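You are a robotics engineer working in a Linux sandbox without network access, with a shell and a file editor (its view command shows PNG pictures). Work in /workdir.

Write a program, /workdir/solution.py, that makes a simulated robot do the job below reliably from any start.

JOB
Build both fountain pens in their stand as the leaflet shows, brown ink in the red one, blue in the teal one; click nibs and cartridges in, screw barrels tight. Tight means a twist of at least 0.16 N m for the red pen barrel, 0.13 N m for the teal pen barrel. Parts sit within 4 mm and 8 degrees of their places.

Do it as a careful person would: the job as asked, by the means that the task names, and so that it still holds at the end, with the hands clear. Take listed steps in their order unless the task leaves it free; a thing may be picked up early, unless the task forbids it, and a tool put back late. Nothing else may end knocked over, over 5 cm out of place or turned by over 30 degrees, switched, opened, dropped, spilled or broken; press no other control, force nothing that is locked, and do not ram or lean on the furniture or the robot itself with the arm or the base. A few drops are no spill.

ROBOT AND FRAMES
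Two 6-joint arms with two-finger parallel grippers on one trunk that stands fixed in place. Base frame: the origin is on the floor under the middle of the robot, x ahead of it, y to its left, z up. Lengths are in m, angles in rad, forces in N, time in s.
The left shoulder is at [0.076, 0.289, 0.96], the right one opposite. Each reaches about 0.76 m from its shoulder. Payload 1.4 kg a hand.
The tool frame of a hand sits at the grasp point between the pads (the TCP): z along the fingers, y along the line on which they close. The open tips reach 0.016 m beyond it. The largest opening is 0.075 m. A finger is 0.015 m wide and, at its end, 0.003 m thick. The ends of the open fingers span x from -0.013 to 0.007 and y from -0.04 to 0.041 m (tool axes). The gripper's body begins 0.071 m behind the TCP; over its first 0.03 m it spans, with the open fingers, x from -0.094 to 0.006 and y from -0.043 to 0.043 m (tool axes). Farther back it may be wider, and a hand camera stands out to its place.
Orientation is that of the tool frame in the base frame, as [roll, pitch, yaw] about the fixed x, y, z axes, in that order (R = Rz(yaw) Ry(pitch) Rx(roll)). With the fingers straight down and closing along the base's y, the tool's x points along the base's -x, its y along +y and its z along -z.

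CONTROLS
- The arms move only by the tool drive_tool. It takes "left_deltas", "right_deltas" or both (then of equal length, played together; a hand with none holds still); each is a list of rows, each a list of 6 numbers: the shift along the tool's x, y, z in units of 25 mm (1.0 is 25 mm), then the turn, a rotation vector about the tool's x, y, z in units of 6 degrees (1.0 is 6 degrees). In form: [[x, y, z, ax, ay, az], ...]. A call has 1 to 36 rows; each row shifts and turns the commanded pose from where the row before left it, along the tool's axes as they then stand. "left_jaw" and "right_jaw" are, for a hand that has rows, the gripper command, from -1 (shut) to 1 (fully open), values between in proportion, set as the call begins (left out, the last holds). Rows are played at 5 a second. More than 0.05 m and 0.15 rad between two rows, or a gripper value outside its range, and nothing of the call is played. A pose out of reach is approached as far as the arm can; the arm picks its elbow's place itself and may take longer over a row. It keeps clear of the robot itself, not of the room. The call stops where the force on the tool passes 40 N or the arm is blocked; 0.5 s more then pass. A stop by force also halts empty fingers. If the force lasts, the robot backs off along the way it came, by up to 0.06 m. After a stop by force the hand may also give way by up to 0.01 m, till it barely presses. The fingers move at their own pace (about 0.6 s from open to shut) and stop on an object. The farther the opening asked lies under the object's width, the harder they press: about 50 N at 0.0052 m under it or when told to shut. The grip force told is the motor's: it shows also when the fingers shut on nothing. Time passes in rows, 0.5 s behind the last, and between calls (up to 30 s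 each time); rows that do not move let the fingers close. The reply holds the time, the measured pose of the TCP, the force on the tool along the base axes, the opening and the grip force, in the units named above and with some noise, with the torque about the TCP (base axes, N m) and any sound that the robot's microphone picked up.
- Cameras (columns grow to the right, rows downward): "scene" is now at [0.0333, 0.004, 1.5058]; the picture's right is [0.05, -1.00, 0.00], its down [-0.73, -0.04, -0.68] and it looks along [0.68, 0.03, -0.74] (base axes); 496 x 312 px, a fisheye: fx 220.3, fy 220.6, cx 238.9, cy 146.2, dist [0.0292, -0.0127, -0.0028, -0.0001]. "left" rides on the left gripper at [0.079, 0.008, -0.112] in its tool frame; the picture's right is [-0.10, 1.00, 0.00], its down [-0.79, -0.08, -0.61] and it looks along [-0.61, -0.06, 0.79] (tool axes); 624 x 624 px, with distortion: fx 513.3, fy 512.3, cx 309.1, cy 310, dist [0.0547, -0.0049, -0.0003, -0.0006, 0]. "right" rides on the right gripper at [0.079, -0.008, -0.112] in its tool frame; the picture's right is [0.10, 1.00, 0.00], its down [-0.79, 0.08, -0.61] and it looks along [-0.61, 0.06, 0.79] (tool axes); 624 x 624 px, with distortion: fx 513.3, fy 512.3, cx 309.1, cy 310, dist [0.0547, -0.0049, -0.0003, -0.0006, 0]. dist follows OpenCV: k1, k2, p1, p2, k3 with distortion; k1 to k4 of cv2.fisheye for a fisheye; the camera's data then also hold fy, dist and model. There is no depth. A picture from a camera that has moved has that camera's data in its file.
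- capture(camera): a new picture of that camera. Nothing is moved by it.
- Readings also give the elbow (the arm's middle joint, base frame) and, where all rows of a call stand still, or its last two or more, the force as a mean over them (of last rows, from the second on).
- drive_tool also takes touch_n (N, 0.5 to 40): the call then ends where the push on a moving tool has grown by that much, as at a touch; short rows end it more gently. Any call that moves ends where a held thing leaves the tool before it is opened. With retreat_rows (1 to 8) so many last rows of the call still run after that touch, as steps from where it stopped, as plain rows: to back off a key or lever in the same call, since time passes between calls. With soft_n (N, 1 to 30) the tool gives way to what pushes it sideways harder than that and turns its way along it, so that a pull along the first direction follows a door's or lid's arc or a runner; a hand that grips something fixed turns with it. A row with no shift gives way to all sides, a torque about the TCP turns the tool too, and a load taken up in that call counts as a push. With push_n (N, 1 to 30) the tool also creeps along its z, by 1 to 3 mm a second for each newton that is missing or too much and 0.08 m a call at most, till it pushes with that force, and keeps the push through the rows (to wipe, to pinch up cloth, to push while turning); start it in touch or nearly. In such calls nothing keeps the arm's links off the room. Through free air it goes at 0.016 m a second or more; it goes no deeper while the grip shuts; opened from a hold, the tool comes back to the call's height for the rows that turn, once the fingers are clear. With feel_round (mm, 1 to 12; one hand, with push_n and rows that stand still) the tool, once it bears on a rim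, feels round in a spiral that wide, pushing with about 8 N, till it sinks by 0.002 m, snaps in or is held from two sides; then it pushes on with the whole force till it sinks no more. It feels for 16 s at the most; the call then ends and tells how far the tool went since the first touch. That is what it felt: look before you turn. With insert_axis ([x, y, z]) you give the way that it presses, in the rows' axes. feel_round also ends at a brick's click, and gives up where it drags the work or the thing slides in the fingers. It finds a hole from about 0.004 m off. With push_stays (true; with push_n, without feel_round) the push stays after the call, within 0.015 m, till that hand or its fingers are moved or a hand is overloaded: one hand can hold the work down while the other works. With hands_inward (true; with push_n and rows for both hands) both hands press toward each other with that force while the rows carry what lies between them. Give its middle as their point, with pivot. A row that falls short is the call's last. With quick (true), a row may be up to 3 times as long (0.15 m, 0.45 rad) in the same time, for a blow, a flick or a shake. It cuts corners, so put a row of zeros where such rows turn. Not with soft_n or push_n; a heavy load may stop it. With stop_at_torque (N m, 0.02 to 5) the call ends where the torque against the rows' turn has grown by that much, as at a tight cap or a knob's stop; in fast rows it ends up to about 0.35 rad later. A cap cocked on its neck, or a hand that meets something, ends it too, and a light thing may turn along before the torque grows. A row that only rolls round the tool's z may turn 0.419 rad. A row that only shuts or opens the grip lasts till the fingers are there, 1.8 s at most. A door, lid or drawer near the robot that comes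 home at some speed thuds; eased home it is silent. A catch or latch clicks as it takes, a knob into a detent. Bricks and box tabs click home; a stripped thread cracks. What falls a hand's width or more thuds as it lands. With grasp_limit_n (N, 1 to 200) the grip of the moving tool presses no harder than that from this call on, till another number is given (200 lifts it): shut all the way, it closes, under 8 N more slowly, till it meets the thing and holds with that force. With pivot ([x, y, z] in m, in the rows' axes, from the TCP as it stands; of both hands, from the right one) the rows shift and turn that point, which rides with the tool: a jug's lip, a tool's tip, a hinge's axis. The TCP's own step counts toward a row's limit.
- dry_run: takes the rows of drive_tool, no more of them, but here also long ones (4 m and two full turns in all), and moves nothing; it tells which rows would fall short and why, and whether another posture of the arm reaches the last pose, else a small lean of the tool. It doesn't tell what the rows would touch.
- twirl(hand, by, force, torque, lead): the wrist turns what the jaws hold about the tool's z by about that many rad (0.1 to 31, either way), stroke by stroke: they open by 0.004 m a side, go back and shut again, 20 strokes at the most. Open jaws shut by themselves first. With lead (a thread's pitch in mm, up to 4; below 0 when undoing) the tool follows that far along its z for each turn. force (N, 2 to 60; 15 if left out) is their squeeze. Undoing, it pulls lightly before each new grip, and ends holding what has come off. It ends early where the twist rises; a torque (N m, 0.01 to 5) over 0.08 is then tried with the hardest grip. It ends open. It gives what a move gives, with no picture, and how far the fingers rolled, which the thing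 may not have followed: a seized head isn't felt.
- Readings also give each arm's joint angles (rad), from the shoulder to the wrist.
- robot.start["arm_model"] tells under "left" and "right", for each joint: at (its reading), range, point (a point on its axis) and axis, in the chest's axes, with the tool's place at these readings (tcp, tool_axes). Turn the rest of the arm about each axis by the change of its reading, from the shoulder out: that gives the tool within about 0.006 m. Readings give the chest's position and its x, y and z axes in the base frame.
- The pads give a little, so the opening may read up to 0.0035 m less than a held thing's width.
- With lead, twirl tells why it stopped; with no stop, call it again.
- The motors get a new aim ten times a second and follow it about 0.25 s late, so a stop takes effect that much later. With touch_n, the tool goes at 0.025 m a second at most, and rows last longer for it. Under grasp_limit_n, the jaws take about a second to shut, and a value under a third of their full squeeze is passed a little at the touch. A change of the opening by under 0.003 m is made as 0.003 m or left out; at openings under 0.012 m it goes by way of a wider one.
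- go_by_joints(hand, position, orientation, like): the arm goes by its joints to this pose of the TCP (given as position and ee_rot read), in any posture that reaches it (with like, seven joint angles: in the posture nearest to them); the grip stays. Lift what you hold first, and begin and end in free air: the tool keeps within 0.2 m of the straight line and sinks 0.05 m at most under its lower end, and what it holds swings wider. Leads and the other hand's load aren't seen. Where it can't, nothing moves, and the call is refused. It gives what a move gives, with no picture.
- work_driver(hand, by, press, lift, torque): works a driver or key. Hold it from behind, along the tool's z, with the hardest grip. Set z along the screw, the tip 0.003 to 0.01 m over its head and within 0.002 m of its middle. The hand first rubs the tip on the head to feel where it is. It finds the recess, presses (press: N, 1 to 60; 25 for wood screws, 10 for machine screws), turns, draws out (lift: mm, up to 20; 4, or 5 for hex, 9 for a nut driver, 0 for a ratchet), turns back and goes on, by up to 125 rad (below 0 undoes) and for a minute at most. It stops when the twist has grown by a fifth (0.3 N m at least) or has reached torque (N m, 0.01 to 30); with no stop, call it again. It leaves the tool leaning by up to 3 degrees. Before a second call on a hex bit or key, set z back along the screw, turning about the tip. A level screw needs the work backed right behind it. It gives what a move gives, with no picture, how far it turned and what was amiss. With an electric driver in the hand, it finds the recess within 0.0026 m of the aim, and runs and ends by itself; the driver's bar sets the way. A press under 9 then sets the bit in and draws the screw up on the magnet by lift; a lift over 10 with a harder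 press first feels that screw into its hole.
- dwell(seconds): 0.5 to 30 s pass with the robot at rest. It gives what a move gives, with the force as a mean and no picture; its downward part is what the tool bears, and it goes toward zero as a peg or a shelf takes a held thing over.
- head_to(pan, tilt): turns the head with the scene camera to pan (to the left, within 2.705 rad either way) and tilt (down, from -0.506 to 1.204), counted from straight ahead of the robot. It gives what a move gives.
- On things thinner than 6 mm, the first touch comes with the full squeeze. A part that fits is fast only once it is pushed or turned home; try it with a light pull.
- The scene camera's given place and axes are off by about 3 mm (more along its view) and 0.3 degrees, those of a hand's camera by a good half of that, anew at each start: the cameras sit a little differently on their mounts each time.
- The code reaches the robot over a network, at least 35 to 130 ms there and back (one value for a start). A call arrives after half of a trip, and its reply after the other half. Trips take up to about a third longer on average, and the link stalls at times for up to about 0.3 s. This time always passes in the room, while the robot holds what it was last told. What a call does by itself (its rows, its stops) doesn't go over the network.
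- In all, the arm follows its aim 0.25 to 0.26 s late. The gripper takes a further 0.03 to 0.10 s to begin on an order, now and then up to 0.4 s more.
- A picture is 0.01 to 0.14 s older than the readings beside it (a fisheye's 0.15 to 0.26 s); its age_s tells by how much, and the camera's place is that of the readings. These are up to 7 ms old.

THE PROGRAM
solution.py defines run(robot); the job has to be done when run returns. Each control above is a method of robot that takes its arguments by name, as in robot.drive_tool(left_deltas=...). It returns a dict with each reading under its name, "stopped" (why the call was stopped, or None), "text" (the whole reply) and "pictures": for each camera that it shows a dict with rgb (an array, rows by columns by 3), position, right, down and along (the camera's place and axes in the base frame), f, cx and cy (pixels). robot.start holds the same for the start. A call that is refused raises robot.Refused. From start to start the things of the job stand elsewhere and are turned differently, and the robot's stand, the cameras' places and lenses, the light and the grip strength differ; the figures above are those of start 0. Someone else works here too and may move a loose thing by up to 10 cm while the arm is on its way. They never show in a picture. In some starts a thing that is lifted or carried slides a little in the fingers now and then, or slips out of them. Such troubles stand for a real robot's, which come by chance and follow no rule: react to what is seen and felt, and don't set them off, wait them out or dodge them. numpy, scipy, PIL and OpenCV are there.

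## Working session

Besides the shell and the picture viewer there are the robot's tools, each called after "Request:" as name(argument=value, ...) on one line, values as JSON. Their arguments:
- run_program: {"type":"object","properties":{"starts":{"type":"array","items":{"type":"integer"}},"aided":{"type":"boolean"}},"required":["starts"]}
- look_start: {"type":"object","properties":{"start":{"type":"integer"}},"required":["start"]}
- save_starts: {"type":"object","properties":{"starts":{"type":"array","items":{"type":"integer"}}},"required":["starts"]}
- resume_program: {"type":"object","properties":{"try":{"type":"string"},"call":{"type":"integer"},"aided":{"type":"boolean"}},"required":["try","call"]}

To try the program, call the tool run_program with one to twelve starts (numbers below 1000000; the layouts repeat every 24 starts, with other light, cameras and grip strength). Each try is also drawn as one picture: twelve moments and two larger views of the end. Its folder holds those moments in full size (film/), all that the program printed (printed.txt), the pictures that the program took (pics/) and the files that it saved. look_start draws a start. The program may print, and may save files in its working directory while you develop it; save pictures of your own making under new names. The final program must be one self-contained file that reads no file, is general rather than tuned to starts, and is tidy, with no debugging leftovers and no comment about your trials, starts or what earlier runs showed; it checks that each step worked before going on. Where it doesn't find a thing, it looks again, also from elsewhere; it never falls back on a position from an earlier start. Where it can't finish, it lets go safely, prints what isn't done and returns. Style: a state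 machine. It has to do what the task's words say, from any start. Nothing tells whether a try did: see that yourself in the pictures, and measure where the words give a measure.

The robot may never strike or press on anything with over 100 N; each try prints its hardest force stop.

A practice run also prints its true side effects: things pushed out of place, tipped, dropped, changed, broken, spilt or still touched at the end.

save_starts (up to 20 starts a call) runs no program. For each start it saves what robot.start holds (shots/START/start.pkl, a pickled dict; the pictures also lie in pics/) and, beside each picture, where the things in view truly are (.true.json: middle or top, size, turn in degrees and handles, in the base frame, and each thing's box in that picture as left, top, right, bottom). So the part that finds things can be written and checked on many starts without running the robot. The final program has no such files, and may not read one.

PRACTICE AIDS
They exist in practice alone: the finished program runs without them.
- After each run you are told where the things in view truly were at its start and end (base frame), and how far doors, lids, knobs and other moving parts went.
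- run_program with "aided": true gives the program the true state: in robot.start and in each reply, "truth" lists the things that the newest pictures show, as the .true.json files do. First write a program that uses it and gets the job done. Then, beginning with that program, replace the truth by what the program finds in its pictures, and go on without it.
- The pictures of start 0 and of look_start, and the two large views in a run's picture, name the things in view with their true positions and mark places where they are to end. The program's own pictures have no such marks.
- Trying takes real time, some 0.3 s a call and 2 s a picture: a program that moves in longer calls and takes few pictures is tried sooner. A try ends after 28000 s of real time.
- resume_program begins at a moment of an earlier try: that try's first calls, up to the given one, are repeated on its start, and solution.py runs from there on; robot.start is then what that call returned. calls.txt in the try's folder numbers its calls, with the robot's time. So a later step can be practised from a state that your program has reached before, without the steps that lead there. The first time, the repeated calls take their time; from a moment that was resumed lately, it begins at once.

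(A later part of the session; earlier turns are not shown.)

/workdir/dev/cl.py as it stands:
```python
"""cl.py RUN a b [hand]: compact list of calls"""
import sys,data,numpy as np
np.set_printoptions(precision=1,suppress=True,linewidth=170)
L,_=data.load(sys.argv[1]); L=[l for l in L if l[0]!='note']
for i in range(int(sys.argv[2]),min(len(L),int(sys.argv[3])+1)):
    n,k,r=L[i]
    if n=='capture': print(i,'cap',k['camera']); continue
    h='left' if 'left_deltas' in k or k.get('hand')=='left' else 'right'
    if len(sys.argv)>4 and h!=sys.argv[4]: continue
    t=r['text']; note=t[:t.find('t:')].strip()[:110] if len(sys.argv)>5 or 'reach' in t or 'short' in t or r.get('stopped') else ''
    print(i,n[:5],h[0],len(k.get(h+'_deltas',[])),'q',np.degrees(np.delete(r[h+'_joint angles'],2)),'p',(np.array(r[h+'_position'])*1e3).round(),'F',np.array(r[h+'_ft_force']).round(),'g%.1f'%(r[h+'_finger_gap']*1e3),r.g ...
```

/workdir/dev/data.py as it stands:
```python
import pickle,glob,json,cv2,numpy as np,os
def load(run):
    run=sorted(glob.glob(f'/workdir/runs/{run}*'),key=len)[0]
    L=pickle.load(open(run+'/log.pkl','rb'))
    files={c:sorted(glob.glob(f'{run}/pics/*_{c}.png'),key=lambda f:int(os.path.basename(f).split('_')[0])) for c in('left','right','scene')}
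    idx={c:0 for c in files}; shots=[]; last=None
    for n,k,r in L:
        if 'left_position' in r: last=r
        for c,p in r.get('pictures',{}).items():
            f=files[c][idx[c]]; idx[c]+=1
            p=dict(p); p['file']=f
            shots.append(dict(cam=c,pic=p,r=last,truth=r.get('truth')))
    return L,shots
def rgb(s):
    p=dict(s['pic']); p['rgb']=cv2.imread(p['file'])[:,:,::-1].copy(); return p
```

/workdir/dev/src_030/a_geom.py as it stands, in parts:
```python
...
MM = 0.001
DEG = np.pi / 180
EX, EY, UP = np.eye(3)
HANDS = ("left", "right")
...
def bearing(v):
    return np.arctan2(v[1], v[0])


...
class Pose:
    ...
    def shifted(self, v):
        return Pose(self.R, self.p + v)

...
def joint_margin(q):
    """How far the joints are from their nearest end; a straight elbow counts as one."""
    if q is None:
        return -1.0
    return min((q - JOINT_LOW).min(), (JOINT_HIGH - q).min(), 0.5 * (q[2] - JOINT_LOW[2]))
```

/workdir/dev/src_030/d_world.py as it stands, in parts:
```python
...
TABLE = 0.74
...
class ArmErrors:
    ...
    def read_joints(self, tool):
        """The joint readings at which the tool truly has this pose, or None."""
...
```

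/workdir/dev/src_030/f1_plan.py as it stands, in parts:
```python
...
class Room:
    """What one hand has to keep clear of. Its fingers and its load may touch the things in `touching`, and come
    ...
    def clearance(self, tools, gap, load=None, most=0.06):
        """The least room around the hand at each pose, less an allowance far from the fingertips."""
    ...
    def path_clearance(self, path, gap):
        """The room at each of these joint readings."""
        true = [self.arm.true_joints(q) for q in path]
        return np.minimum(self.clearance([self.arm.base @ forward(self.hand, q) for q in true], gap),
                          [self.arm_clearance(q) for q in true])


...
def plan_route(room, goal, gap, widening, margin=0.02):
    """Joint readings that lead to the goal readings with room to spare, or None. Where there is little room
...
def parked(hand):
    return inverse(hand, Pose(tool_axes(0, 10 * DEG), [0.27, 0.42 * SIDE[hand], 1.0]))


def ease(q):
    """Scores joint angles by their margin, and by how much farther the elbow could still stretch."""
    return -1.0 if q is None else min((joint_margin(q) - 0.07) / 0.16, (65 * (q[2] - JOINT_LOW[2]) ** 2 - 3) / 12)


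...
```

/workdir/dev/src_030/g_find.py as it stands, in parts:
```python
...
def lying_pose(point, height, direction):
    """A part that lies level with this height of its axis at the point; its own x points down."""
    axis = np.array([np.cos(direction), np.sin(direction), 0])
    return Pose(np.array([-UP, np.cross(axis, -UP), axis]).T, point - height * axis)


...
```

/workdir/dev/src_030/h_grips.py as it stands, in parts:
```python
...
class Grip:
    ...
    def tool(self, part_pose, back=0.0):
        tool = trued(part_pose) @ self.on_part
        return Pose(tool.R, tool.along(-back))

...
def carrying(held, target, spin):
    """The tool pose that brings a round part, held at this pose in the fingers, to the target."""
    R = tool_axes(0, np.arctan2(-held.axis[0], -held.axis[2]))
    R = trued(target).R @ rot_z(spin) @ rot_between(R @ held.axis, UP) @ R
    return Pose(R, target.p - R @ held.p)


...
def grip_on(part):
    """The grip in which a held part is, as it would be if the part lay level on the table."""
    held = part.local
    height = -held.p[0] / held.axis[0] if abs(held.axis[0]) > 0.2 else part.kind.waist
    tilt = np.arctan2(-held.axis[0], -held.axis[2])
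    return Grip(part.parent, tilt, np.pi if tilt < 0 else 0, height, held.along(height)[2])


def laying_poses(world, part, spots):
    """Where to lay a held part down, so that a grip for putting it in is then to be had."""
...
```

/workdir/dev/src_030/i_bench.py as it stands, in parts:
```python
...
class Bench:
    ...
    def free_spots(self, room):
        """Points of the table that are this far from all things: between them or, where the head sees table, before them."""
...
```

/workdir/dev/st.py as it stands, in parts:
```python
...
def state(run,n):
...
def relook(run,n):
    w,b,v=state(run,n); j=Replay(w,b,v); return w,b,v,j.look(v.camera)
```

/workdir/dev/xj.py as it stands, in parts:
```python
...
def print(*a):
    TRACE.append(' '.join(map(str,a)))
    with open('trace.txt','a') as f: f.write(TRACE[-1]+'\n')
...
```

```bash
cd /workdir/dev; python3 cl.py 030_start11 660 675 | cut -c1-120; sed -n '/call 642/,/call 675/p' ../runs/030_start11/trace.txt | cut -c1-130; cat > t14.py <<'E'
from st import *
import time
w,b,v=state('030_start19',49); w,b,v,seen=relook('030_start19',49); p=b.part; h=p.parent; b.overview
R=Room(w,h); print('start room',R.path_clearance([w.arms[h].q],0.016)/MM, w.tool(h).p)
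P=laying_poses(w,p,b.free_spots(0.06)); goal=carrying(p.local,P[0].shifted(0.035*UP),grip_on(p).spin); q=w.arms[h].read_joints(goal); print(goal.p,R.path_clearance([q],0.016)/MM)
for wd in (.15,.04,0,-.04):
    for name,g in (('lay',q),('park',parked(h))):
        t=time.time(); r=plan_route(R,g,0.016,wd); print(wd,name,r and len(r),'%.1fs'%(time.time()-t))
E
python3 t14.py; python3 cl.py 030_start19 245 258 | cut -c1-120
```

```text
660 drive l 2 q [ 28.   48.4  78.7   5.4 110.3  20.5] p [605.  59. 846.] F [-1.  1.  1.] g6.1  
661 drive l 6 q [ 28.2  52.   69.7  15.  110.7  20.7] p [609.  56. 845.] F [-9.  5.  7.] g6.1  
662 drive l 4 q [ 28.3  52.1  69.6  14.9 110.9  20.8] p [609.  55. 846.] F [-0. -0.  3.] g6.1  
663 go_by l 0 q [ 28.3  52.   69.5  14.9 110.9  20.8] p [610.  55. 847.] F [-1.  0.  0.] g6.1  
664 drive l 2 q [ 28.2  52.   69.5  14.9 110.9  20.8] p [610.  56. 847.] F [-2.  1.  0.] g6.1  
665 drive l 9 q [ 28.   49.4  62.8  24.4 110.7  20.5] p [612.  57. 896.] F [ 0.  0. -5.] g6.1  
666 drive l 36 q [-17.7   4.1  97.   63.3  90.2 -18.5] p [356. 410. 992.] F [6. 1. 4.] g6.1  
667 drive l 9 q [-28.2  -6.3 104.8  72.5  85.3 -27.8] p [ 270.  420. 1001.] F [4. 2. 2.] g6.1  
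668 go_by l 0 q [-28.1  -6.2 104.9  72.5  85.4 -28. ] p [ 270.  420. 1000.] F [1. 1. 0.] g6.1  
669 head_ r 0 q [-28.   -6.1 104.4  72.8  85.5 -27.5] p [ 270. -420. 1002.] F [0. 0. 0.] g74.9  
670 cap scene
671 drive l 36 q [36.6 47.4 74.9 51.8 90.4  0.5] p [409.  42. 815.] F [-6.  6.  4.] g6.1  
672 go_by l 0 q [36.5 47.3 75.  51.8 90.5  0.5] p [410.  42. 816.] F [-1.  1.  2.] g6.1  
673 drive l 8 q [36.9 50.5 78.1 46.8 89.7  1. ] p [402.  42. 779.] F [0. 2. 7.] g6.1  
674 drive l 2 q [36.9 51.3 78.3 44.6 88.8  1.2] p [404.  36. 772.] F [-2.  2.  2.] g28.1  
675 drive l 9 q [36.5 45.3 78.  51.3 88.4  1. ] p [398.  43. 818.] F [-0. -0. -4.] g28.1  
== press blue cartridge  call 642 t 1069 cpu 71
  look 121 l d [-0.2  0.3  0.3] redbar:94 teanib:60 rednib:50 teacap:44 blucar:96 sta:75 hol:100
  look 122 l d [-0.1  0.2  0.9] redbar:92 teanib:50 teacap:46 blucar:86 rednib:53 hol:100 sta:88
  look 123 l d [ 0.1 -0.2  1.5] teanib:52 redbar:92 teacap:46 blucar:55 sta:75 hol:100
press 5 [-8.6  4.9  7. ] 
blue cartridge: the left arm was stopped (stopped in row 4 (left hand): the arm was blocked; the commanded pose is now the measure
== recover blue cartridge  call 663 t 1095 cpu 72
== survey blue cartridge  call 665 t 1098 cpu 72
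== lay blue cartridge  call 670 t 1110 cpu 73
== set_down blue cartridge  call 670 t 1110 cpu 74
== pick brown cartridge  call 675 t 1126 cpu 74
start room [5.65] [ 0.64 -0.15  0.8 ]
245 cap right
246 drive l 35 q [-28.2  -5.8 104.6  72.6  85.  -27.8] p [ 270.  420. 1000.] F [5. 1. 2.] g31.4  
247 go_by l 0 q [-28.2  -5.9 104.6  72.6  85.1 -27.8] p [ 271.  420. 1000.] F [ 1. -0.  0.] g31.4  
248 drive r 2 q [12.2 68.4 42.9 47.2 96.5 81.5] p [ 640. -149.  795.] F [-6. -2.  0.] g9.2  
249 drive r 10 q [12.  68.4 34.6 56.8 96.5 81.1] p [ 637. -152.  829.] F [-11.  -1.  -1.] g9.2  
250 drive r 36 q [-17.   13.9  85.9  67.8  88.4   2.5] p [ 391. -394.  990.] F [ 8. -1.  2.] g9.2  
251 drive r 14 q [-28.   -6.2 104.8  72.2  85.2 -27.6] p [ 271. -420. 1001.] F [ 5. -0.  1.] g9.2  
252 go_by r 0 q [-28.   -6.2 104.7  72.2  85.3 -27.7] p [ 271. -420. 1001.] F [1. 1. 1.] g9.2  
253 head_ r 0 q [-28.   -6.2 104.7  72.2  85.3 -27.7] p [ 271. -420. 1001.] F [ 0. -1.  0.] g9.2  
254 cap scene
255 head_ r 0 q [-28.   -6.2 104.7  72.2  85.3 -27.7] p [ 271. -420. 1001.] F [ 1.  0. -1.] g9.2  
256 cap scene
257 head_ r 0 q [-28.   -6.2 104.7  72.2  85.3 -27.7] p [ 271. -420. 1001.] F [0. 0. 0.] g9.2  
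258 cap sceneTraceback (most recent call last):
  File "/workdir/dev/t14.py", line 5, in <module>
    P=laying_poses(w,p,b.free_spots(0.06)); goal=carrying(p.local,P[0].shifted(0.035*UP),grip_on(p).spin); q=w.arms[h].read_joints(goal); print(goal.p,R.path_clearance([q],0.016)/MM)
                                                                  ~^^^
IndexError: list index out of range
```

```bash
cd /workdir/dev; cat > t14.py <<'E'
from st import *
import time
w,b,v,seen=relook('030_start19',49); p=b.part; h=p.parent
for k in HANDS: w.arms[k].q=parked(k)
R=Room(w,h); g=grip_on(p); print('grip',g.tilt/DEG,g.height/MM,g.pad/MM)
for room in (.06,.045,.03):
    S=b.free_spots(room); P=laying_poses(w,p,S); print(room,len(S),len(P))
    for pose in P[:4]:
        goal=carrying(p.local,pose.shifted(0.035*UP),grip_on(p).spin); q=w.arms[h].read_joints(goal); print('  ',goal.p,bearing(pose.axis)/DEG,q is not None and q/DEG,joint_margin(q),R.path_clearance([q],0.016)/MM, bool(plan_route(R,q,0.016,.15)))
E
python3 t14.py
```

```text
grip 99.83511738715154 54.68345130158428 15.37586234774856
0.06 9 0
0.045 20 1Traceback (most recent call last):
  File "/workdir/dev/t14.py", line 9, in <module>
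    goal=carrying(p.local,pose.shifted(0.035*UP),grip_on(p).spin); q=w.arms[h].read_joints(goal); print('  ',goal.p,bearing(pose.axis)/DEG,q is not None and q/DEG,joint_margin(q),R.path_clearance([q],0.016)/MM, bool(plan_route(R,q,0.016,.15)))
                                                                                                                                                                                   ~~~~~~~~~~~~~~~~^^^^^^^^^^^
  File "/workdir/dev/lib.py", line 1412, in path_clearance
    true = [self.arm.true_joints(q) for q in path]
            ~~~~~~~~~~~~~~~~~~~~^^^
  File "/workdir/dev/lib.py", line 628, in true_joints
    return q + self.effect(q) @ self.values
               ~~~~~~~~~~~^^^
  File "/workdir/dev/lib.py", line 621, in effect
    tool, points, axes = arm_chain(self.hand, q)
                         ~~~~~~~~~^^^^^^^^^^^^^^
  File "/workdir/dev/lib.py", line 137, in arm_chain
    R = rot_z(-s * q[0])
                   ~^^^
TypeError: 'NoneType' object is not subscriptable
```

```bash
cd /workdir/dev; cat > t14.py <<'E'
from st import *
import time
w,b,v,seen=relook('030_start19',49); p=b.part; h=p.parent
for k in HANDS: w.arms[k].q=parked(k)
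g=grip_on(p); S=b.free_spots(.045); print((S[:,:2]*1000).round().astype(int).tolist()); arm=w.arms[h]
R=Room(w,h,[p],without_other_arm=True,floor=TABLE)
for s in S[[0,3,8,15]]:
    print(s); 
    for d in range(0,360,40):
        pose=lying_pose(s+p.shape.radius*UP,p.kind.waist,d*DEG); T=[g.tool(pose,k) for k in(0,.025,.06)]; q=[arm.read_joints(t) for t in T]
        print('  ',d,[round(ease(x),2) for x in q],None if q[2] is None else (q[2]/DEG).round(),R.clearance(T,.032,[]).round(3))
    if s is S[3]: break
E
python3 t14.py | head -22
```

```text
[[375, 105], [375, 140], [515, -35], [375, 175], [550, 0], [550, 35], [550, -35], [550, 70], [375, 210], [480, 175], [410, 210], [550, 105], [445, 210], [515, 175], [550, 140], [480, 210], [550, 175], [515, 210], [550, 210], [550, 245]]
[0.38 0.11 0.74]
   0 [np.float64(0.19), np.float64(0.17), np.float64(-0.04)] [51. 72. 25. 78. 97. 47.] [0.   0.02 0.04]
   40 [np.float64(-0.07), np.float64(0.04), np.float64(0.02)] [51. 72. 27. 74. 92.  8.] [0.01 0.02 0.03]
   80 [np.float64(0.0), np.float64(0.08), np.float64(0.0)] [ 52.  72.  26.  75.  85. -30.] [0.02 0.02 0.03]
   120 [np.float64(0.37), np.float64(0.25), np.float64(-0.08)] [ 53.  73.  24.  81.  81. -70.] [0.02 0.02 0.03]
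   160 [np.float64(0.51), np.float64(0.46), np.float64(-0.68)] [  53.   75.   19.   90.   80. -110.] [0.02 0.03 0.04]
   200 [np.float64(-3.98), np.float64(-4.01), -1.0] None [0.02 0.02 0.03]
   240 [np.float64(-5.94), np.float64(-5.95), -1.0] None [0.02 0.02 0.03]
   280 [np.float64(-1.46), np.float64(-1.5), -1.0] None [0.01 0.02 0.03]
   320 [np.float64(0.64), np.float64(0.38), np.float64(-0.24)] [ 50.  74.  22.  86. 100.  88.] [-0.    0.01  0.04]
[0.38 0.18 0.74]
   0 [-1.0, -1.0, -1.0] None [0.02 0.03 0.05]
   40 [-1.0, -1.0, -1.0] None [0.02 0.03 0.05]
   80 [-1.0, -1.0, -1.0] None [0.02 0.03 0.04]
   120 [-1.0, -1.0, -1.0] None [0.01 0.03 0.05]
   160 [-1.0, -1.0, -1.0] None [0.01 0.03 0.05]
   200 [-1.0, -1.0, -1.0] None [0.02 0.03 0.04]
   240 [-1.0, -1.0, -1.0] None [0.02 0.03 0.05]
   280 [-1.0, -1.0, -1.0] None [0.01 0.03 0.05]
   320 [-1.0, -1.0, -1.0] None [0.01 0.03 0.06]
[0.38 0.21 0.74]
```

```bash
cd /workdir/dev; ls src; wc -l src/*.py; cat src/j_job.py
```

```text
a_geom.py
b1_shapes.py
b2_parts.py
c_vision.py
d_world.py
e_rig.py
f1_plan.py
f2_kinds.py
g_find.py
h_grips.py
i_bench.py
j_job.py
   189 src/a_geom.py
   185 src/b1_shapes.py
    71 src/b2_parts.py
   136 src/c_vision.py
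   449 src/d_world.py
   286 src/e_rig.py
   192 src/f1_plan.py
    55 src/f2_kinds.py
   144 src/g_find.py
   282 src/h_grips.py
   125 src/i_bench.py
   591 src/j_job.py
  2705 total
# ---------------------------------------------------------------------------------------------
# The job
# ---------------------------------------------------------------------------------------------

HEAD_VIEWS = ((0.0, 1.0), (0.25, 1.15), (-0.25, 0.85), (0.5, 0.9), (-0.5, 1.1))
MOST_TROUBLES = 9
PRESS_FORCES = (5, 9, 13, 16, 19, 22, 25, 28, 31)
ROCKING_FORCE = 3.0
MOST_LEAD = 0.117
TIGHT = {RED: 0.16, TEAL: 0.13}


class Job:
    """The state machine. Each state does one step, checks it, and returns the next state."""

    def __init__(self, robot):
        self.rig = Rig(robot)
        self.world = self.rig.world
        self.bench = Bench(self.world)
        self.order = self.part = self.view = self.screwing = None
        self.last_seen = {}
        self.troubles = 0

    def run(self):
        state = self.survey
        while state:
            try:
                state = state()
            except Trouble as trouble:
                print(f"{self.part.name if self.part else 'table'}: {trouble}")
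                self.troubles += 1
                if self.part:
                    self.part.troubles += 1
                state = None if state == self.finish else self.recover if self.troubles < 4 * MOST_TROUBLES else self.finish
        self.report()

    # States

    def survey(self):
        """Takes the arms out of the way and finds the big things."""
        for hand in sorted(HANDS, key=lambda hand: self.world.tool(hand).p[0]):
            self.rig.park(hand)
        for pan, tilt in HEAD_VIEWS:
            if self.bench.survey(self.rig.head_picture(pan, tilt)):
                break
        if self.bench.overview is None:
            raise Trouble("the stand, the holders and the leaflet are not all to be seen")
        for part in self.bench.parts:
            if part.parent is None and (part.local is not None or part.kind is NIB):
                self.lose(part)
                self.bench.find_lying(self.bench.overview, part)
        return self.choose

    def choose(self):
        """Takes the parts in the leaflet's order; within a step, the farther pen comes first."""
        kinds = (CAP, NIB, INK, BARREL)
        parts = self.order = self.order or sorted(self.bench.parts, key=lambda part: (kinds.index(part.kind), -self.socket(part)[0]))
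        due = [part for part in parts if not part.done and max(part.troubles, self.troubles / 3) < MOST_TROUBLES
               and all(other.done for other in parts[:parts.index(part)] if other.cap is part.cap)]
        held = [part for part in parts if part.held]
        self.part = (held + due + [None])[0]
        if self.part is None:
            return self.finish
        if self.part.held:
            return self.insert if self.part in due else self.lay
        if self.part.local is None:
            return self.find
        return self.check if self.part.parent is self.part.base else self.pick

    def find(self):
        """Looks for a part whose place is not known: with the head, then with the hands, all over the table."""
        part, world, bench = self.part, self.world, self.bench
        for pan, tilt in HEAD_VIEWS[1:3]:
            if bench.find_lying(self.rig.head_picture(pan, tilt), part) and part.troubles % 3 != 2:
                return self.pick
            world.forget(part)
        places = [part.place(world).along(part.shape.length / 2)]
        places += [world.pose(part.holder) @ part.kind.slot.along(0.03)] if part.holder else []
        spots = bench.search_spots()
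        places += list(spots[np.argsort(norm(spots - self.last_seen.get(part, places[0])))])
        for place in places:
            hand = min(HANDS, key=lambda hand: norm(place - arm_base(hand)))
            if self.watch(hand, place[None], lambda sight: -sight[2], distances=(0.27, 0.33)):
                if bench.find_standing(self.view, part) or bench.find_lying(self.view, part):
                    return self.choose
        part.troubles += 3
        raise Trouble("it is nowhere to be seen")

    def pick(self):
        part = self.part
        grip = self.choose_grip(part)
        self.approach(part, grip)
        if part.parent is None:
            better = self.choose_grip(part, like=grip)
            if better is not grip:
                self.approach(part, better)
            grip = better
        self.close_in(part, grip)
        self.grab(part, grip)
        self.lift(part)
        return self.insert

    def insert(self):
        """Lines the held part up over its base, with the other hand's camera as a second eye, and lowers it in."""
        part, world, rig = self.part, self.world, self.rig
        hand, kind, helper = part.parent, part.kind, OTHER[part.parent]
        score, spin = placing_spin(world, hand, part, part.local)
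        if not np.isfinite(score):
            return self.lay

        def tool(rise):
            lifted = 0 if kind is CAP else part.cap.offset(world)[2]
            return carrying(part.local, part.place(world, rise - lifted), spin)

        self.go(hand, tool(kind.entry + SEAT_ROOM), tool(kind.lowered))
        self.allow_slip(part)
        seen = self.look(hand)
        mouth = part.place(world, kind.entry).p
        own_sight = unit((mouth - world.tool(hand) @ world.arms[hand].mount.p) * LEVEL)
        targets = np.array([mouth, world.pose(part).p, world.pose(part).along(kind.reach - 10 * MM)])
        if not self.watch(helper, targets, lambda sight: side_view(sight, own_sight), [part, part.base]):
            raise Trouble("the other hand finds no place to watch from")
        if not (seen.get(part.base) or self.seen.get(part.base)):
            raise Trouble(f"the {part.base.name} is not where it was")
        self.settle_over(part, tool)
        for attempt in range(6):
            came_along = not self.line_up(part, tool)
            rig.swing(hand, tool(kind.entry - 5 * MM).p[2] - world.tool(hand).p[2])
            rig.slide(hand, tool(min(kind.lowered, kind.entry - 18 * MM)), free=False)
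            self.allow_contact(part)
            self.allow_sway(part, 2.5 * DEG)
            self.look(helper)
            print("lowered", part.offset(world) / MM, self.seen.get(part), self.seen.get(part.base))
            if came_along or part.has_entered(world):
                break
            rig.slide(hand, world.tool(hand).shifted((kind.entry + 10 * MM - part.offset(world)[2]) * UP))
            self.allow_slip(part, 0.3)
            self.allow_sway(part, DEG, lift=5 * MM)
        else:
            raise Trouble("it does not find its way in")
        if kind is INK:
            return self.press
        self.release(part)
        return self.check

    def check(self):
        """Looks at a part in its base, and tells what it still needs."""
        part, world = self.part, self.world
        middle = part.place(world).along(part.shape.length - 0.015)
        seen = any([self.look(hand).get(part) for hand in HANDS if self.sees(hand, middle)])
        for hand in sorted(HANDS, key=lambda hand: norm(middle - arm_base(hand))):
            if not seen and self.watch(hand, middle + np.outer([-0.015, 0.015], UP), side_view, [part]):
                seen = self.seen.get(part)
        if not seen:
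            self.lose(part)
            raise Trouble("it is not in its place")
        rise = part.offset(world)[2]
        print("check", part.name, part.offset(world) / MM)
        if part.kind is BARREL and not part.tight:
            return self.hold
        if part.kind is BARREL and rise > 2.6 * MM:
            part.tight = False
            raise Trouble("it is tight, but not down")
        if rise > 3 * MM or (part.kind in (NIB, INK) and not part.clicked):
            return self.press
        part.done = True
        self.bench.put_in_base(part, 0.0, 0.1 * MM)
        print(f"The {part.name} is in.")
        return self.choose

    def press(self):
        """Presses a part straight down, harder step by step, till it clicks."""
        part, world, rig = self.part, self.world, self.rig
        if not part.held:
            grips = pressing_grips(world, part)
            if not grips:
                raise Trouble("there is no grip to press it with")
            grip = grips[int(part.troubles) % min(3, len(grips))]
            self.approach(part, grip)
            self.close_in(part, grip)
            self.grab(part, grip)
        hand, point = part.parent, part.local.along(part.kind.entry)
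        tool = world.tool(hand)
        goal = tool.turned(rot_between(world.pose(part).axis, UP), tool @ point)
        goal = goal.shifted(np.r_[self.socket(part)[:2], part.place(world, part.kind.entry + part.kind.loose).p[2]] - goal @ point)
        outward = unit((goal.p - arm_base(hand)) * LEVEL)
        rocking = [ROCKING_FORCE * rot_z(angle) @ outward for angle in np.arange(6) * 60 * DEG]

        def aims(forces):
            wanted = [rig.bearing_aim(hand, goal, point, force) for force in forces]
            return [(force, aim) for force, aim in zip(forces, wanted)
                    if norm(world.arms[hand].tool(aim).p - goal.p) < MOST_LEAD]

        rig.sounds, pressed = "", 0
        for newtons in PRESS_FORCES[:2] if part.kind is CAP else PRESS_FORCES:
            within_reach = aims([newtons * (share * outward - UP) for share in (0, 0.1, 0.2, 0.3)])
            if not within_reach or "snap" in rig.sounds:
                break
            (force, aim), pressed = within_reach[0], newtons
            rig.send(hand, [aim], rest=2)
            print("press", newtons, rig.force(hand), rig.sounds)
            if newtons > 15 and "snap" not in rig.sounds:
                rig.send(hand, [side for _, side in aims(force + rocking) for _ in range(2)] + [aim])
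                print("press", newtons + 0.5, rig.force(hand), rig.sounds)
        rig.send(hand, [rig.bearing_aim(hand, goal, point, share * pressed * -UP) for share in (0.4, 0)], rest=2)
        part.clicked = "snap" in rig.sounds or (part.kind is not CAP and self.holds_fast(part))
        self.release(part, 0.0 if part.clicked else None)
        if part.kind is not CAP and not part.clicked:
            raise Trouble(f"it did not click under {pressed} N")
        part.troubles += part.kind is CAP
        return self.check

    def hold(self):
        """One hand takes the cap, so that the pen does not turn along with its barrel."""
        barrel, world, rig = self.part, self.world, self.rig
        plans = screwing_plans(world, barrel.cap)
        if not plans:
            raise Trouble("there is no room for both hands")
        self.screwing = plan = plans[min(3 * int(barrel.troubles), len(plans) - 1)]
        print("plan", plan.hold.hand, plan.hold.tilt / DEG, plan.hold.spin / DEG, plan.hold.height, plan.turn.tilt / DEG, plan.turn.spin / DEG, plan.turn.height, plan.angle / DEG)
        rig.park(plan.turn.hand)
        self.approach(barrel.cap, plan.hold, TURN_GAP)
        self.close_in(barrel.cap, plan.hold, TURN_GAP)
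        self.shut_on(barrel.cap, plan.hold.hand)
        world.doubt(barrel.cap, 1.5 * DEG * LEVEL, 0)
        return self.reach

    def reach(self):
        """The other hand goes round the barrel. An empty stroke tells what the joints' friction reads as."""
        barrel, plan, hand = self.part, self.screwing, self.screwing.turn.hand
        self.approach(barrel, plan.turn, TURN_GAP, alone=False)
        self.close_in(barrel, plan.turn, TURN_GAP)
        self.rig.follow(hand, self.rig.readings_for(hand, plan.stroke(self.world.pose(barrel))), free=False, rest=3)
        plan.free_twists.append(self.twist())
        self.look(hand)
        return self.turn

    def turn(self):
        """One stroke. The fingers slip on the barrel before they overdo it; they squeeze harder once it is down."""
        barrel, world, rig, plan = self.part, self.world, self.rig, self.screwing
        hand, pen = plan.turn.hand, world.pose(barrel)
        rig.follow(hand, rig.readings_for(hand, plan.stroke(pen)[::-1]), gap=TURN_GAP, wait=3)
        world.doubt(barrel.cap, 0.4 * DEG * LEVEL, 0)
        world.doubt(barrel, 0, 0.5 * MM * UP)
        if self.look(hand).get(barrel) is False:
            raise Trouble("it is not to be seen between the fingers")
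        pen = world.pose(barrel)
        start = plan.stroke(pen)[0]
        rig.settle(hand, start, 1.5 * MM, slack=(UP, 2), tries=2)
        rig.sounds = ""
        self.shut_on(barrel, hand, plan.squeeze)
        upright = Pose(p=np.r_[self.socket(barrel)[:2], pen.p[2] - 3 * MM])
        rig.follow(hand, rig.readings_for(hand, plan.stroke(pen, upright)), free=False, rest=3)
        barrel.turned += plan.angle
        plan.felt(self.twist(), barrel.turned, TIGHT[barrel.colour])
        print("stroke", round(barrel.turned / DEG), plan.squeeze, "%.3f" % self.twist(), rig.sounds, barrel.offset(world)[2] / MM, angle_between(pen.axis, UP) / DEG)
        if "crack" in rig.sounds:
            barrel.troubles = MOST_TROUBLES
            raise Trouble("its thread cracked")
        barrel.tight = plan.is_tight(TIGHT[barrel.colour])
        if not barrel.tight and len(plan.twists) * plan.angle > 1.2 * THREAD:
            raise Trouble("it does not get tight")
        return self.let_go if barrel.tight else self.turn

    def let_go(self):
        barrel, plan = self.part, self.screwing
        print(f"The {barrel.name} took a twist of {max(plan.twists):.2f} N m.")
        for hand in (plan.turn.hand, plan.hold.hand):
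            self.rig.relax(hand)
        for hand in (plan.turn.hand, plan.hold.hand):
            self.rig.jaw(hand, TURN_GAP)
            self.back_off(hand)
        self.world.doubt(barrel.cap, 1.5 * DEG * LEVEL, 0)
        self.bench.put_in_base(barrel, 0.0, 2 * MM)
        return self.check

    def lay(self):
        """Lays the held part on a free spot, turned so that it can be taken up in a better grip."""
        part, world, rig = self.part, self.world, self.rig
        hand = part.parent
        for room in (0.06, 0.045, 0.03):
            poses = laying_poses(world, part, self.bench.free_spots(room))
            if poses:
                break
        else:
            return self.set_down

        def tool(height):
            return carrying(part.local, poses[0].shifted(height * UP), grip_on(part).spin)

        self.go(hand, tool(0.035), tool(0))
        self.allow_slip(part)
        self.look(hand)
        for height in (10, 5, 0, -4):
            if not rig.pressed(hand):
                rig.slide(hand, tool(height * MM), free=height > 5)
        rig.relax(hand)
        pose = world.pose(part)
        rig.jaw(hand, 2 * part.shape.radius + 14 * MM)
        middle = pose.along(part.kind.waist) * LEVEL + (TABLE + part.shape.radius) * UP
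        world.put(part, None, lying_pose(middle, part.kind.waist, bearing(pose.axis)), [DEG, DEG, 8 * DEG],
                  5 * MM * LEVEL + 0.3 * MM * UP, part.shape.centre[2])
        self.back_off(hand)
        self.spot_again(hand, part)
        part.troubles += 0.5
        return self.choose

    def set_down(self):
        """Lets go of a part that can be neither put in nor laid level, just over a free spot."""
        part, hand = self.part, self.part.parent
        part.troubles += 2
        for spot in self.bench.free_spots(0.03):
            R = tool_axes(bearing(spot - arm_base(hand)), 10 * DEG)
            ends = [R @ part.local.along(height) for height in (0, part.shape.length)]
            tool = Pose(R, spot + max(18 * MM, *(4 * MM - end[2] for end in ends)) * UP)
            if self.rig.travel(hand, tool.shifted(0.035 * UP)):
                self.rig.slide(hand, tool, free=False)
                self.rig.jaw(hand, TURN_GAP)
                self.lose(part)
                self.back_off(hand)
                return self.choose
        raise Trouble("there is no place to set it down")

    def recover(self):
        """Frees the fingers of what they are not carrying, backs off and looks at the table anew."""
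        for hand in sorted(HANDS, key=lambda hand: -self.world.tool(hand).p[2]):
            with contextlib.suppress(Trouble):
                self.withdraw(hand)
        return self.survey

    def finish(self):
        """Leaves both hands empty and clear of the table."""
        for part in self.bench.parts:
            if part.held:
                self.part = part
                with contextlib.suppress(Trouble):
                    self.set_down()
        self.recover()
        for hand in HANDS:
            with contextlib.suppress(Trouble):
                self.rig.park(hand)

    def report(self):
        missing = [part.name for part in self.bench.parts if not part.done]
        print("Not done: " + ", ".join(missing) if missing else "Both pens are built.")

    # Looking

    def socket(self, part):
        return part.cap.place(self.world).p

    def look(self, hand):
        """Takes a picture with a hand's camera; gives, for each thing that should show, whether it does."""
        for part in self.bench.parts:
            if part.held and self.rig.gap(part.parent) < 2.5 * MM:
                self.lose(part)
                raise Trouble("it slipped out of the fingers")
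        self.view = self.rig.picture(hand)
        world, before = self.world, self.world.snapshot()
        self.seen = world.observe(self.view)
        at_stake = [self.bench.stand, *self.bench.holders, self.part, self.part.base]
        missed = [thing for thing in dict.fromkeys(at_stake) if self.seen.get(thing) is False]
        if missed:
            first = world.snapshot()
            world.restore(before)
            for thing in missed:
                self.doubt_anew(thing)
            seen = world.observe(self.view, missed)
            if any(map(seen.get, missed)):
                self.seen = seen
            else:
                world.restore(first)
        return self.seen

    def doubt_anew(self, thing):
        """Allows for a thing having moved more than was expected."""
        if thing.parent in HANDS:
            self.allow_slip(thing, 3)
        elif thing.parent is None:
            self.world.doubt(thing, 4 * DEG * UP, 7 * MM * LEVEL)
        elif thing.parent is thing.base:
            self.bench.put_in_base(thing, thing.offset(self.world)[2], 3 * MM)
        else:
            self.bench.put_in_slot(thing, thing.parent)

    def sees(self, hand, point):
        seen_from = (self.world.tool(hand) @ self.world.arms[hand].mount).inv() @ point
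        return seen_from[2] < 0.36 and angle_between(seen_from, UP) < 28 * DEG

    def watch(self, hand, targets, merit, wanted=(), **options):
        """Takes a hand's camera to where it sees the target points, and looks. While one of the `wanted`
        things does not show, it tries other sides. False if it gets to no such place."""
        tried = []

        def rate(sight):
            return merit(sight) - 3 * sum(max(0, 1 - angle_between(sight, old) / (30 * DEG)) for old in tried)

        while len(tried) < 3 and not (tried and all(map(self.seen.get, wanted))):
            if not any(self.rig.travel(hand, tool, gap=FULL_GAP)
                       for tool in viewpoints(self.world, hand, targets, rate, **options)[:6]):
                break
            self.look(hand)
            tried.append(unit(np.mean(targets, axis=0) - self.world.eye(self.view).p))
        return bool(tried)

    def spot_again(self, hand, part):
        """Looks at a part that lies on the table; it may have rolled or been moved."""
        self.lose(part)
        self.look(hand)
        if not self.bench.find_lying(self.view, part):
            raise Trouble("it is not where it was")

    def lose(self, part):
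        if part.local is not None:
            self.last_seen[part] = self.world.pose(part).p
        self.world.forget(part)

    def allow_slip(self, part, amount=1.0):
        self.world.doubt(part, amount * np.array([0.1, 4, 0.1]) * DEG, amount * np.array([2, 0.05, 2]) * MM)

    def allow_sway(self, part, tilt, lift=0.1 * MM):
        """A part may have tilted the pen that it goes into, or drawn it up in its socket."""
        if part.kind is not CAP:
            self.world.put(part.cap, part.cap.base, part.cap.seat, tilt * LEVEL, 0.3 * MM * LEVEL + lift * UP, 12 * MM)

    def allow_contact(self, part):
        self.allow_slip(part, 0.5)
        self.world.shake(part.parent, 2.0)

    # Moving

    def go(self, hand, tool, then, alone=True, **options):
        """Travels to a tool pose; the other arm is parked first if it is in the way there or at the pose after."""
        if alone and not arms_apart(self.world, hand, [tool, then]):
            self.rig.park(OTHER[hand])
        if not self.rig.travel(hand, tool, **options):
            if alone:
                self.rig.park(OTHER[hand])
            if not self.rig.travel(hand, tool, **options):
                raise Trouble(f"the {hand} arm finds no free way")

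    def choose_grip(self, part, like=None):
        """A grip with which the part can be put in, or else laid down anew; `like` is kept while it will do."""
        world, pose = self.world, self.world.pose(part)
        grips = fetching_grips(world, part)
        if not grips and is_lying(pose):
            grips = moving_grips(world, part)
        if not grips:
            raise Trouble("there is no grip on it")
        same = [grip for grip in grips if like and (grip.hand, grip.tilt) == (like.hand, like.tilt)]
        if same and np.isfinite(rate_grips(world, part, [like], [pose], 0.04)[0]):
            return like
        return grips[int(part.troubles) // 2 % min(3, len(grips))]

    def approach(self, part, grip, gap=None, alone=True):
        """Travels to a hand's breadth from the grip, and makes sure that the part is there."""
        world, hand = self.world, grip.hand
        pose = world.pose(part)
        back = 0.06 if joint_margin(world.arms[hand].read_joints(grip.tool(pose, 0.06))) > 0.05 else 0.04
        self.go(hand, grip.tool(pose, back), grip.tool(pose), alone, gap=gap or opening_for(part) + 8 * MM)
        if part.parent is None:
            return self.spot_again(hand, part)
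        block = part.parent if part.parent in self.bench.holders else self.bench.stand
        world.doubt(block, 0.3 * DEG * UP, MM * LEVEL)
        if not any(map(self.look(hand).get, world.family(block))):
            raise Trouble(f"the {block.name} is not where it was")

    def close_in(self, part, grip, gap=None):
        """Brings the open fingers round the part, correcting by sight on the way."""
        world, rig, hand = self.world, self.rig, grip.hand
        lying, seen = part.parent is None, False
        for back, tolerance, slack in ((0.025, 1.8 * MM, 3), (0.005 if lying else 0, 1.4 * MM, 1)):
            rig.slide(hand, grip.tool(world.pose(part), back), gap=gap or opening_for(part))
            seen |= any(map(self.look(hand).get, world.family(part)))
            if not seen:
                if part.troubles >= 2 and not part.done:
                    self.lose(part)
                raise Trouble(f"the {part.name} is not to be seen before the fingers")
            goal = grip.tool(world.pose(part), back)
            if rig.settle(hand, goal, tolerance, slack=(goal.axis, slack)) > 5 * MM:
                raise Trouble("the fingers do not get to their place")
        if lying and not rig.pressed(hand):
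            rig.slide(hand, grip.tool(world.pose(part), -0.003), free=False)

    def line_up(self, part, tool):
        """Looks from both sides and corrects, till the held part needs no more correcting.
        False if it sits in the mouth of its base already, and has lifted the pen."""
        world, hand = self.world, part.parent
        for _ in range(3):
            seen = [self.look(eye).get(part) for eye in (hand, OTHER[hand])]
            if part.in_mouth(world) and part.cap.offset(world)[2] > 3 * MM:
                return False
            if not any(seen) and part.troubles < 1:
                raise Trouble("it is not to be seen in the fingers")
            before = world.pose(part).p
            self.settle_over(part, tool)
            if norm(world.pose(part).p - before) < 4 * MM:
                break
        return True

    def settle_over(self, part, tool):
        """Brings the held part's foot onto the shoulder's arc through the mouth of its base; `tool` gives the
        tool's pose for a rise over the seat."""
        hand, foot = part.parent, part.local.p
        if not can_place(self.world, part, tool(part.kind.lowered)):
            raise Trouble("it has turned in the fingers")
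        goal, beyond = (self.rig.on_shoulder_arc(hand, tool(part.kind.entry - 1.5 * MM), height) for height in (0.015, 0.016))
        off = self.rig.settle(hand, goal, 0.5 * MM, foot, (unit(beyond @ foot - goal @ foot), 13), 2.5 * DEG, tries=8)
        print("lined", round(off / MM, 2), part.offset(self.world) / MM)

    def shut_on(self, part, hand, squeeze=FULL_SQUEEZE):
        self.rig.jaw(hand, 0, squeeze)
        width = (self.rig.gap(hand) + 1.4 * MM) / (2 * part.shape.radius)
        if not (0.55 < width < 1.4 if part.parent is None else abs(width - 1) * part.shape.radius < 1.2 * MM):
            raise Trouble(f"the {hand} fingers closed to {self.rig.gap(hand) / MM:.1f} mm")

    def grab(self, part, grip):
        world, hand = self.world, grip.hand
        self.shut_on(part, hand)
        part.local = part.local.turned(rot_z(grip.skew), part.local.along(grip.height))
        world.hand_over(part, hand, grip.height)
        world.doubt(part, 3 * DEG, np.array([1, 3, 1.5]) * MM)
        for height in (grip.height - 0.01, grip.height + 0.01):
            world.constrain(part, height, EY, 0, 0.2 * MM)
        world.doubt(part, 0.3 * grip.skew, 0.005 * grip.skew)

    def lift(self, part):
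        hand = part.parent
        self.rig.slide(hand, self.world.tool(hand).shifted(0.04 * UP), free=False)
        self.allow_slip(part)
        self.look(hand)

    def release(self, part, rise=None):
        """Lets go of a part that stands in its base."""
        hand = part.parent
        self.rig.relax(hand)
        self.rig.jaw(hand, 2 * part.shape.radius + 16 * MM)
        self.bench.put_in_base(part, part.kind.loose if rise is None else rise, 4 * MM)
        if part.kind is not CAP:
            self.world.doubt(part.cap, DEG * LEVEL, 0)
        self.back_off(hand)

    def withdraw(self, hand):
        """Takes a hand up from the work. It keeps a part unless that stands in its base."""
        world, rig = self.world, self.rig
        part = next((part for part in self.bench.parts if part.parent == hand), None)
        if part and rig.gap(hand) < 2.5 * MM:
            self.lose(part)
        if part and part.held and (part.has_entered(world) or part.in_mouth(world)):
            self.release(part)
        elif world.tool(hand).p[2] < TABLE + 0.2:
            rig.relax(hand)
            if not (part and part.held):
                rig.jaw(hand, max(rig.gap(hand), TURN_GAP))
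            self.back_off(hand, upward=bool(part))

    def back_off(self, hand, upward=False):
        tool = self.world.tool(hand)
        inward = unit((arm_base(hand) - tool.p) * LEVEL)
        for way in (UP, unit(UP + 0.4 * inward), unit(UP + inward)) if upward else (-tool.axis, unit(UP - tool.axis), UP):
            if joint_margin(self.world.arms[hand].read_joints(tool.shifted(0.05 * way))) > 0:
                return self.rig.slide(hand, tool.shifted(0.05 * way), free=False)

    def holds_fast(self, part):
        """A light pull: a part that has clicked in lifts the pen along, and no gap shows."""
        world, hand = self.world, part.parent
        start = world.tool(hand)
        self.rig.slide(hand, start.shifted(0.01 * UP), free=False)
        self.allow_sway(part, DEG, lift=6 * MM)
        self.allow_contact(part)
        seen = self.watch(OTHER[hand], part.cap.place(world).p + np.outer([0.04, 0.08], UP), side_view, [part]) and self.seen.get(part)
        lifted, gap = part.cap.offset(world)[2], part.offset(world)[2]
        print("pull", lifted / MM, gap / MM)
        self.rig.slide(hand, start, free=False)
        self.bench.put_in_base(part.cap, 0.0, 0.1 * MM)
        return bool(seen and lifted > 3 * MM and gap < 1.5 * MM)

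    def twist(self):
        """The twist between the two hands about the pen's axis, as read."""
        pen, plan = self.world.pose(self.part), self.screwing
        return (self.rig.twist_on(plan.turn.hand, pen) - self.rig.twist_on(plan.hold.hand, pen)) / 2


def side_view(sight, other_sight=None):
    """Rates a line of sight: best is one from the side and, if another is given, across that."""
    across = 1 if other_sight is None else norm(np.cross(sight, other_sight))
    return 1.5 * across * (1 - 0.5 * sight[2] ** 2) - 2 * max(0, 0.3 + sight[2])


def run(robot):
    Job(robot).run()
```

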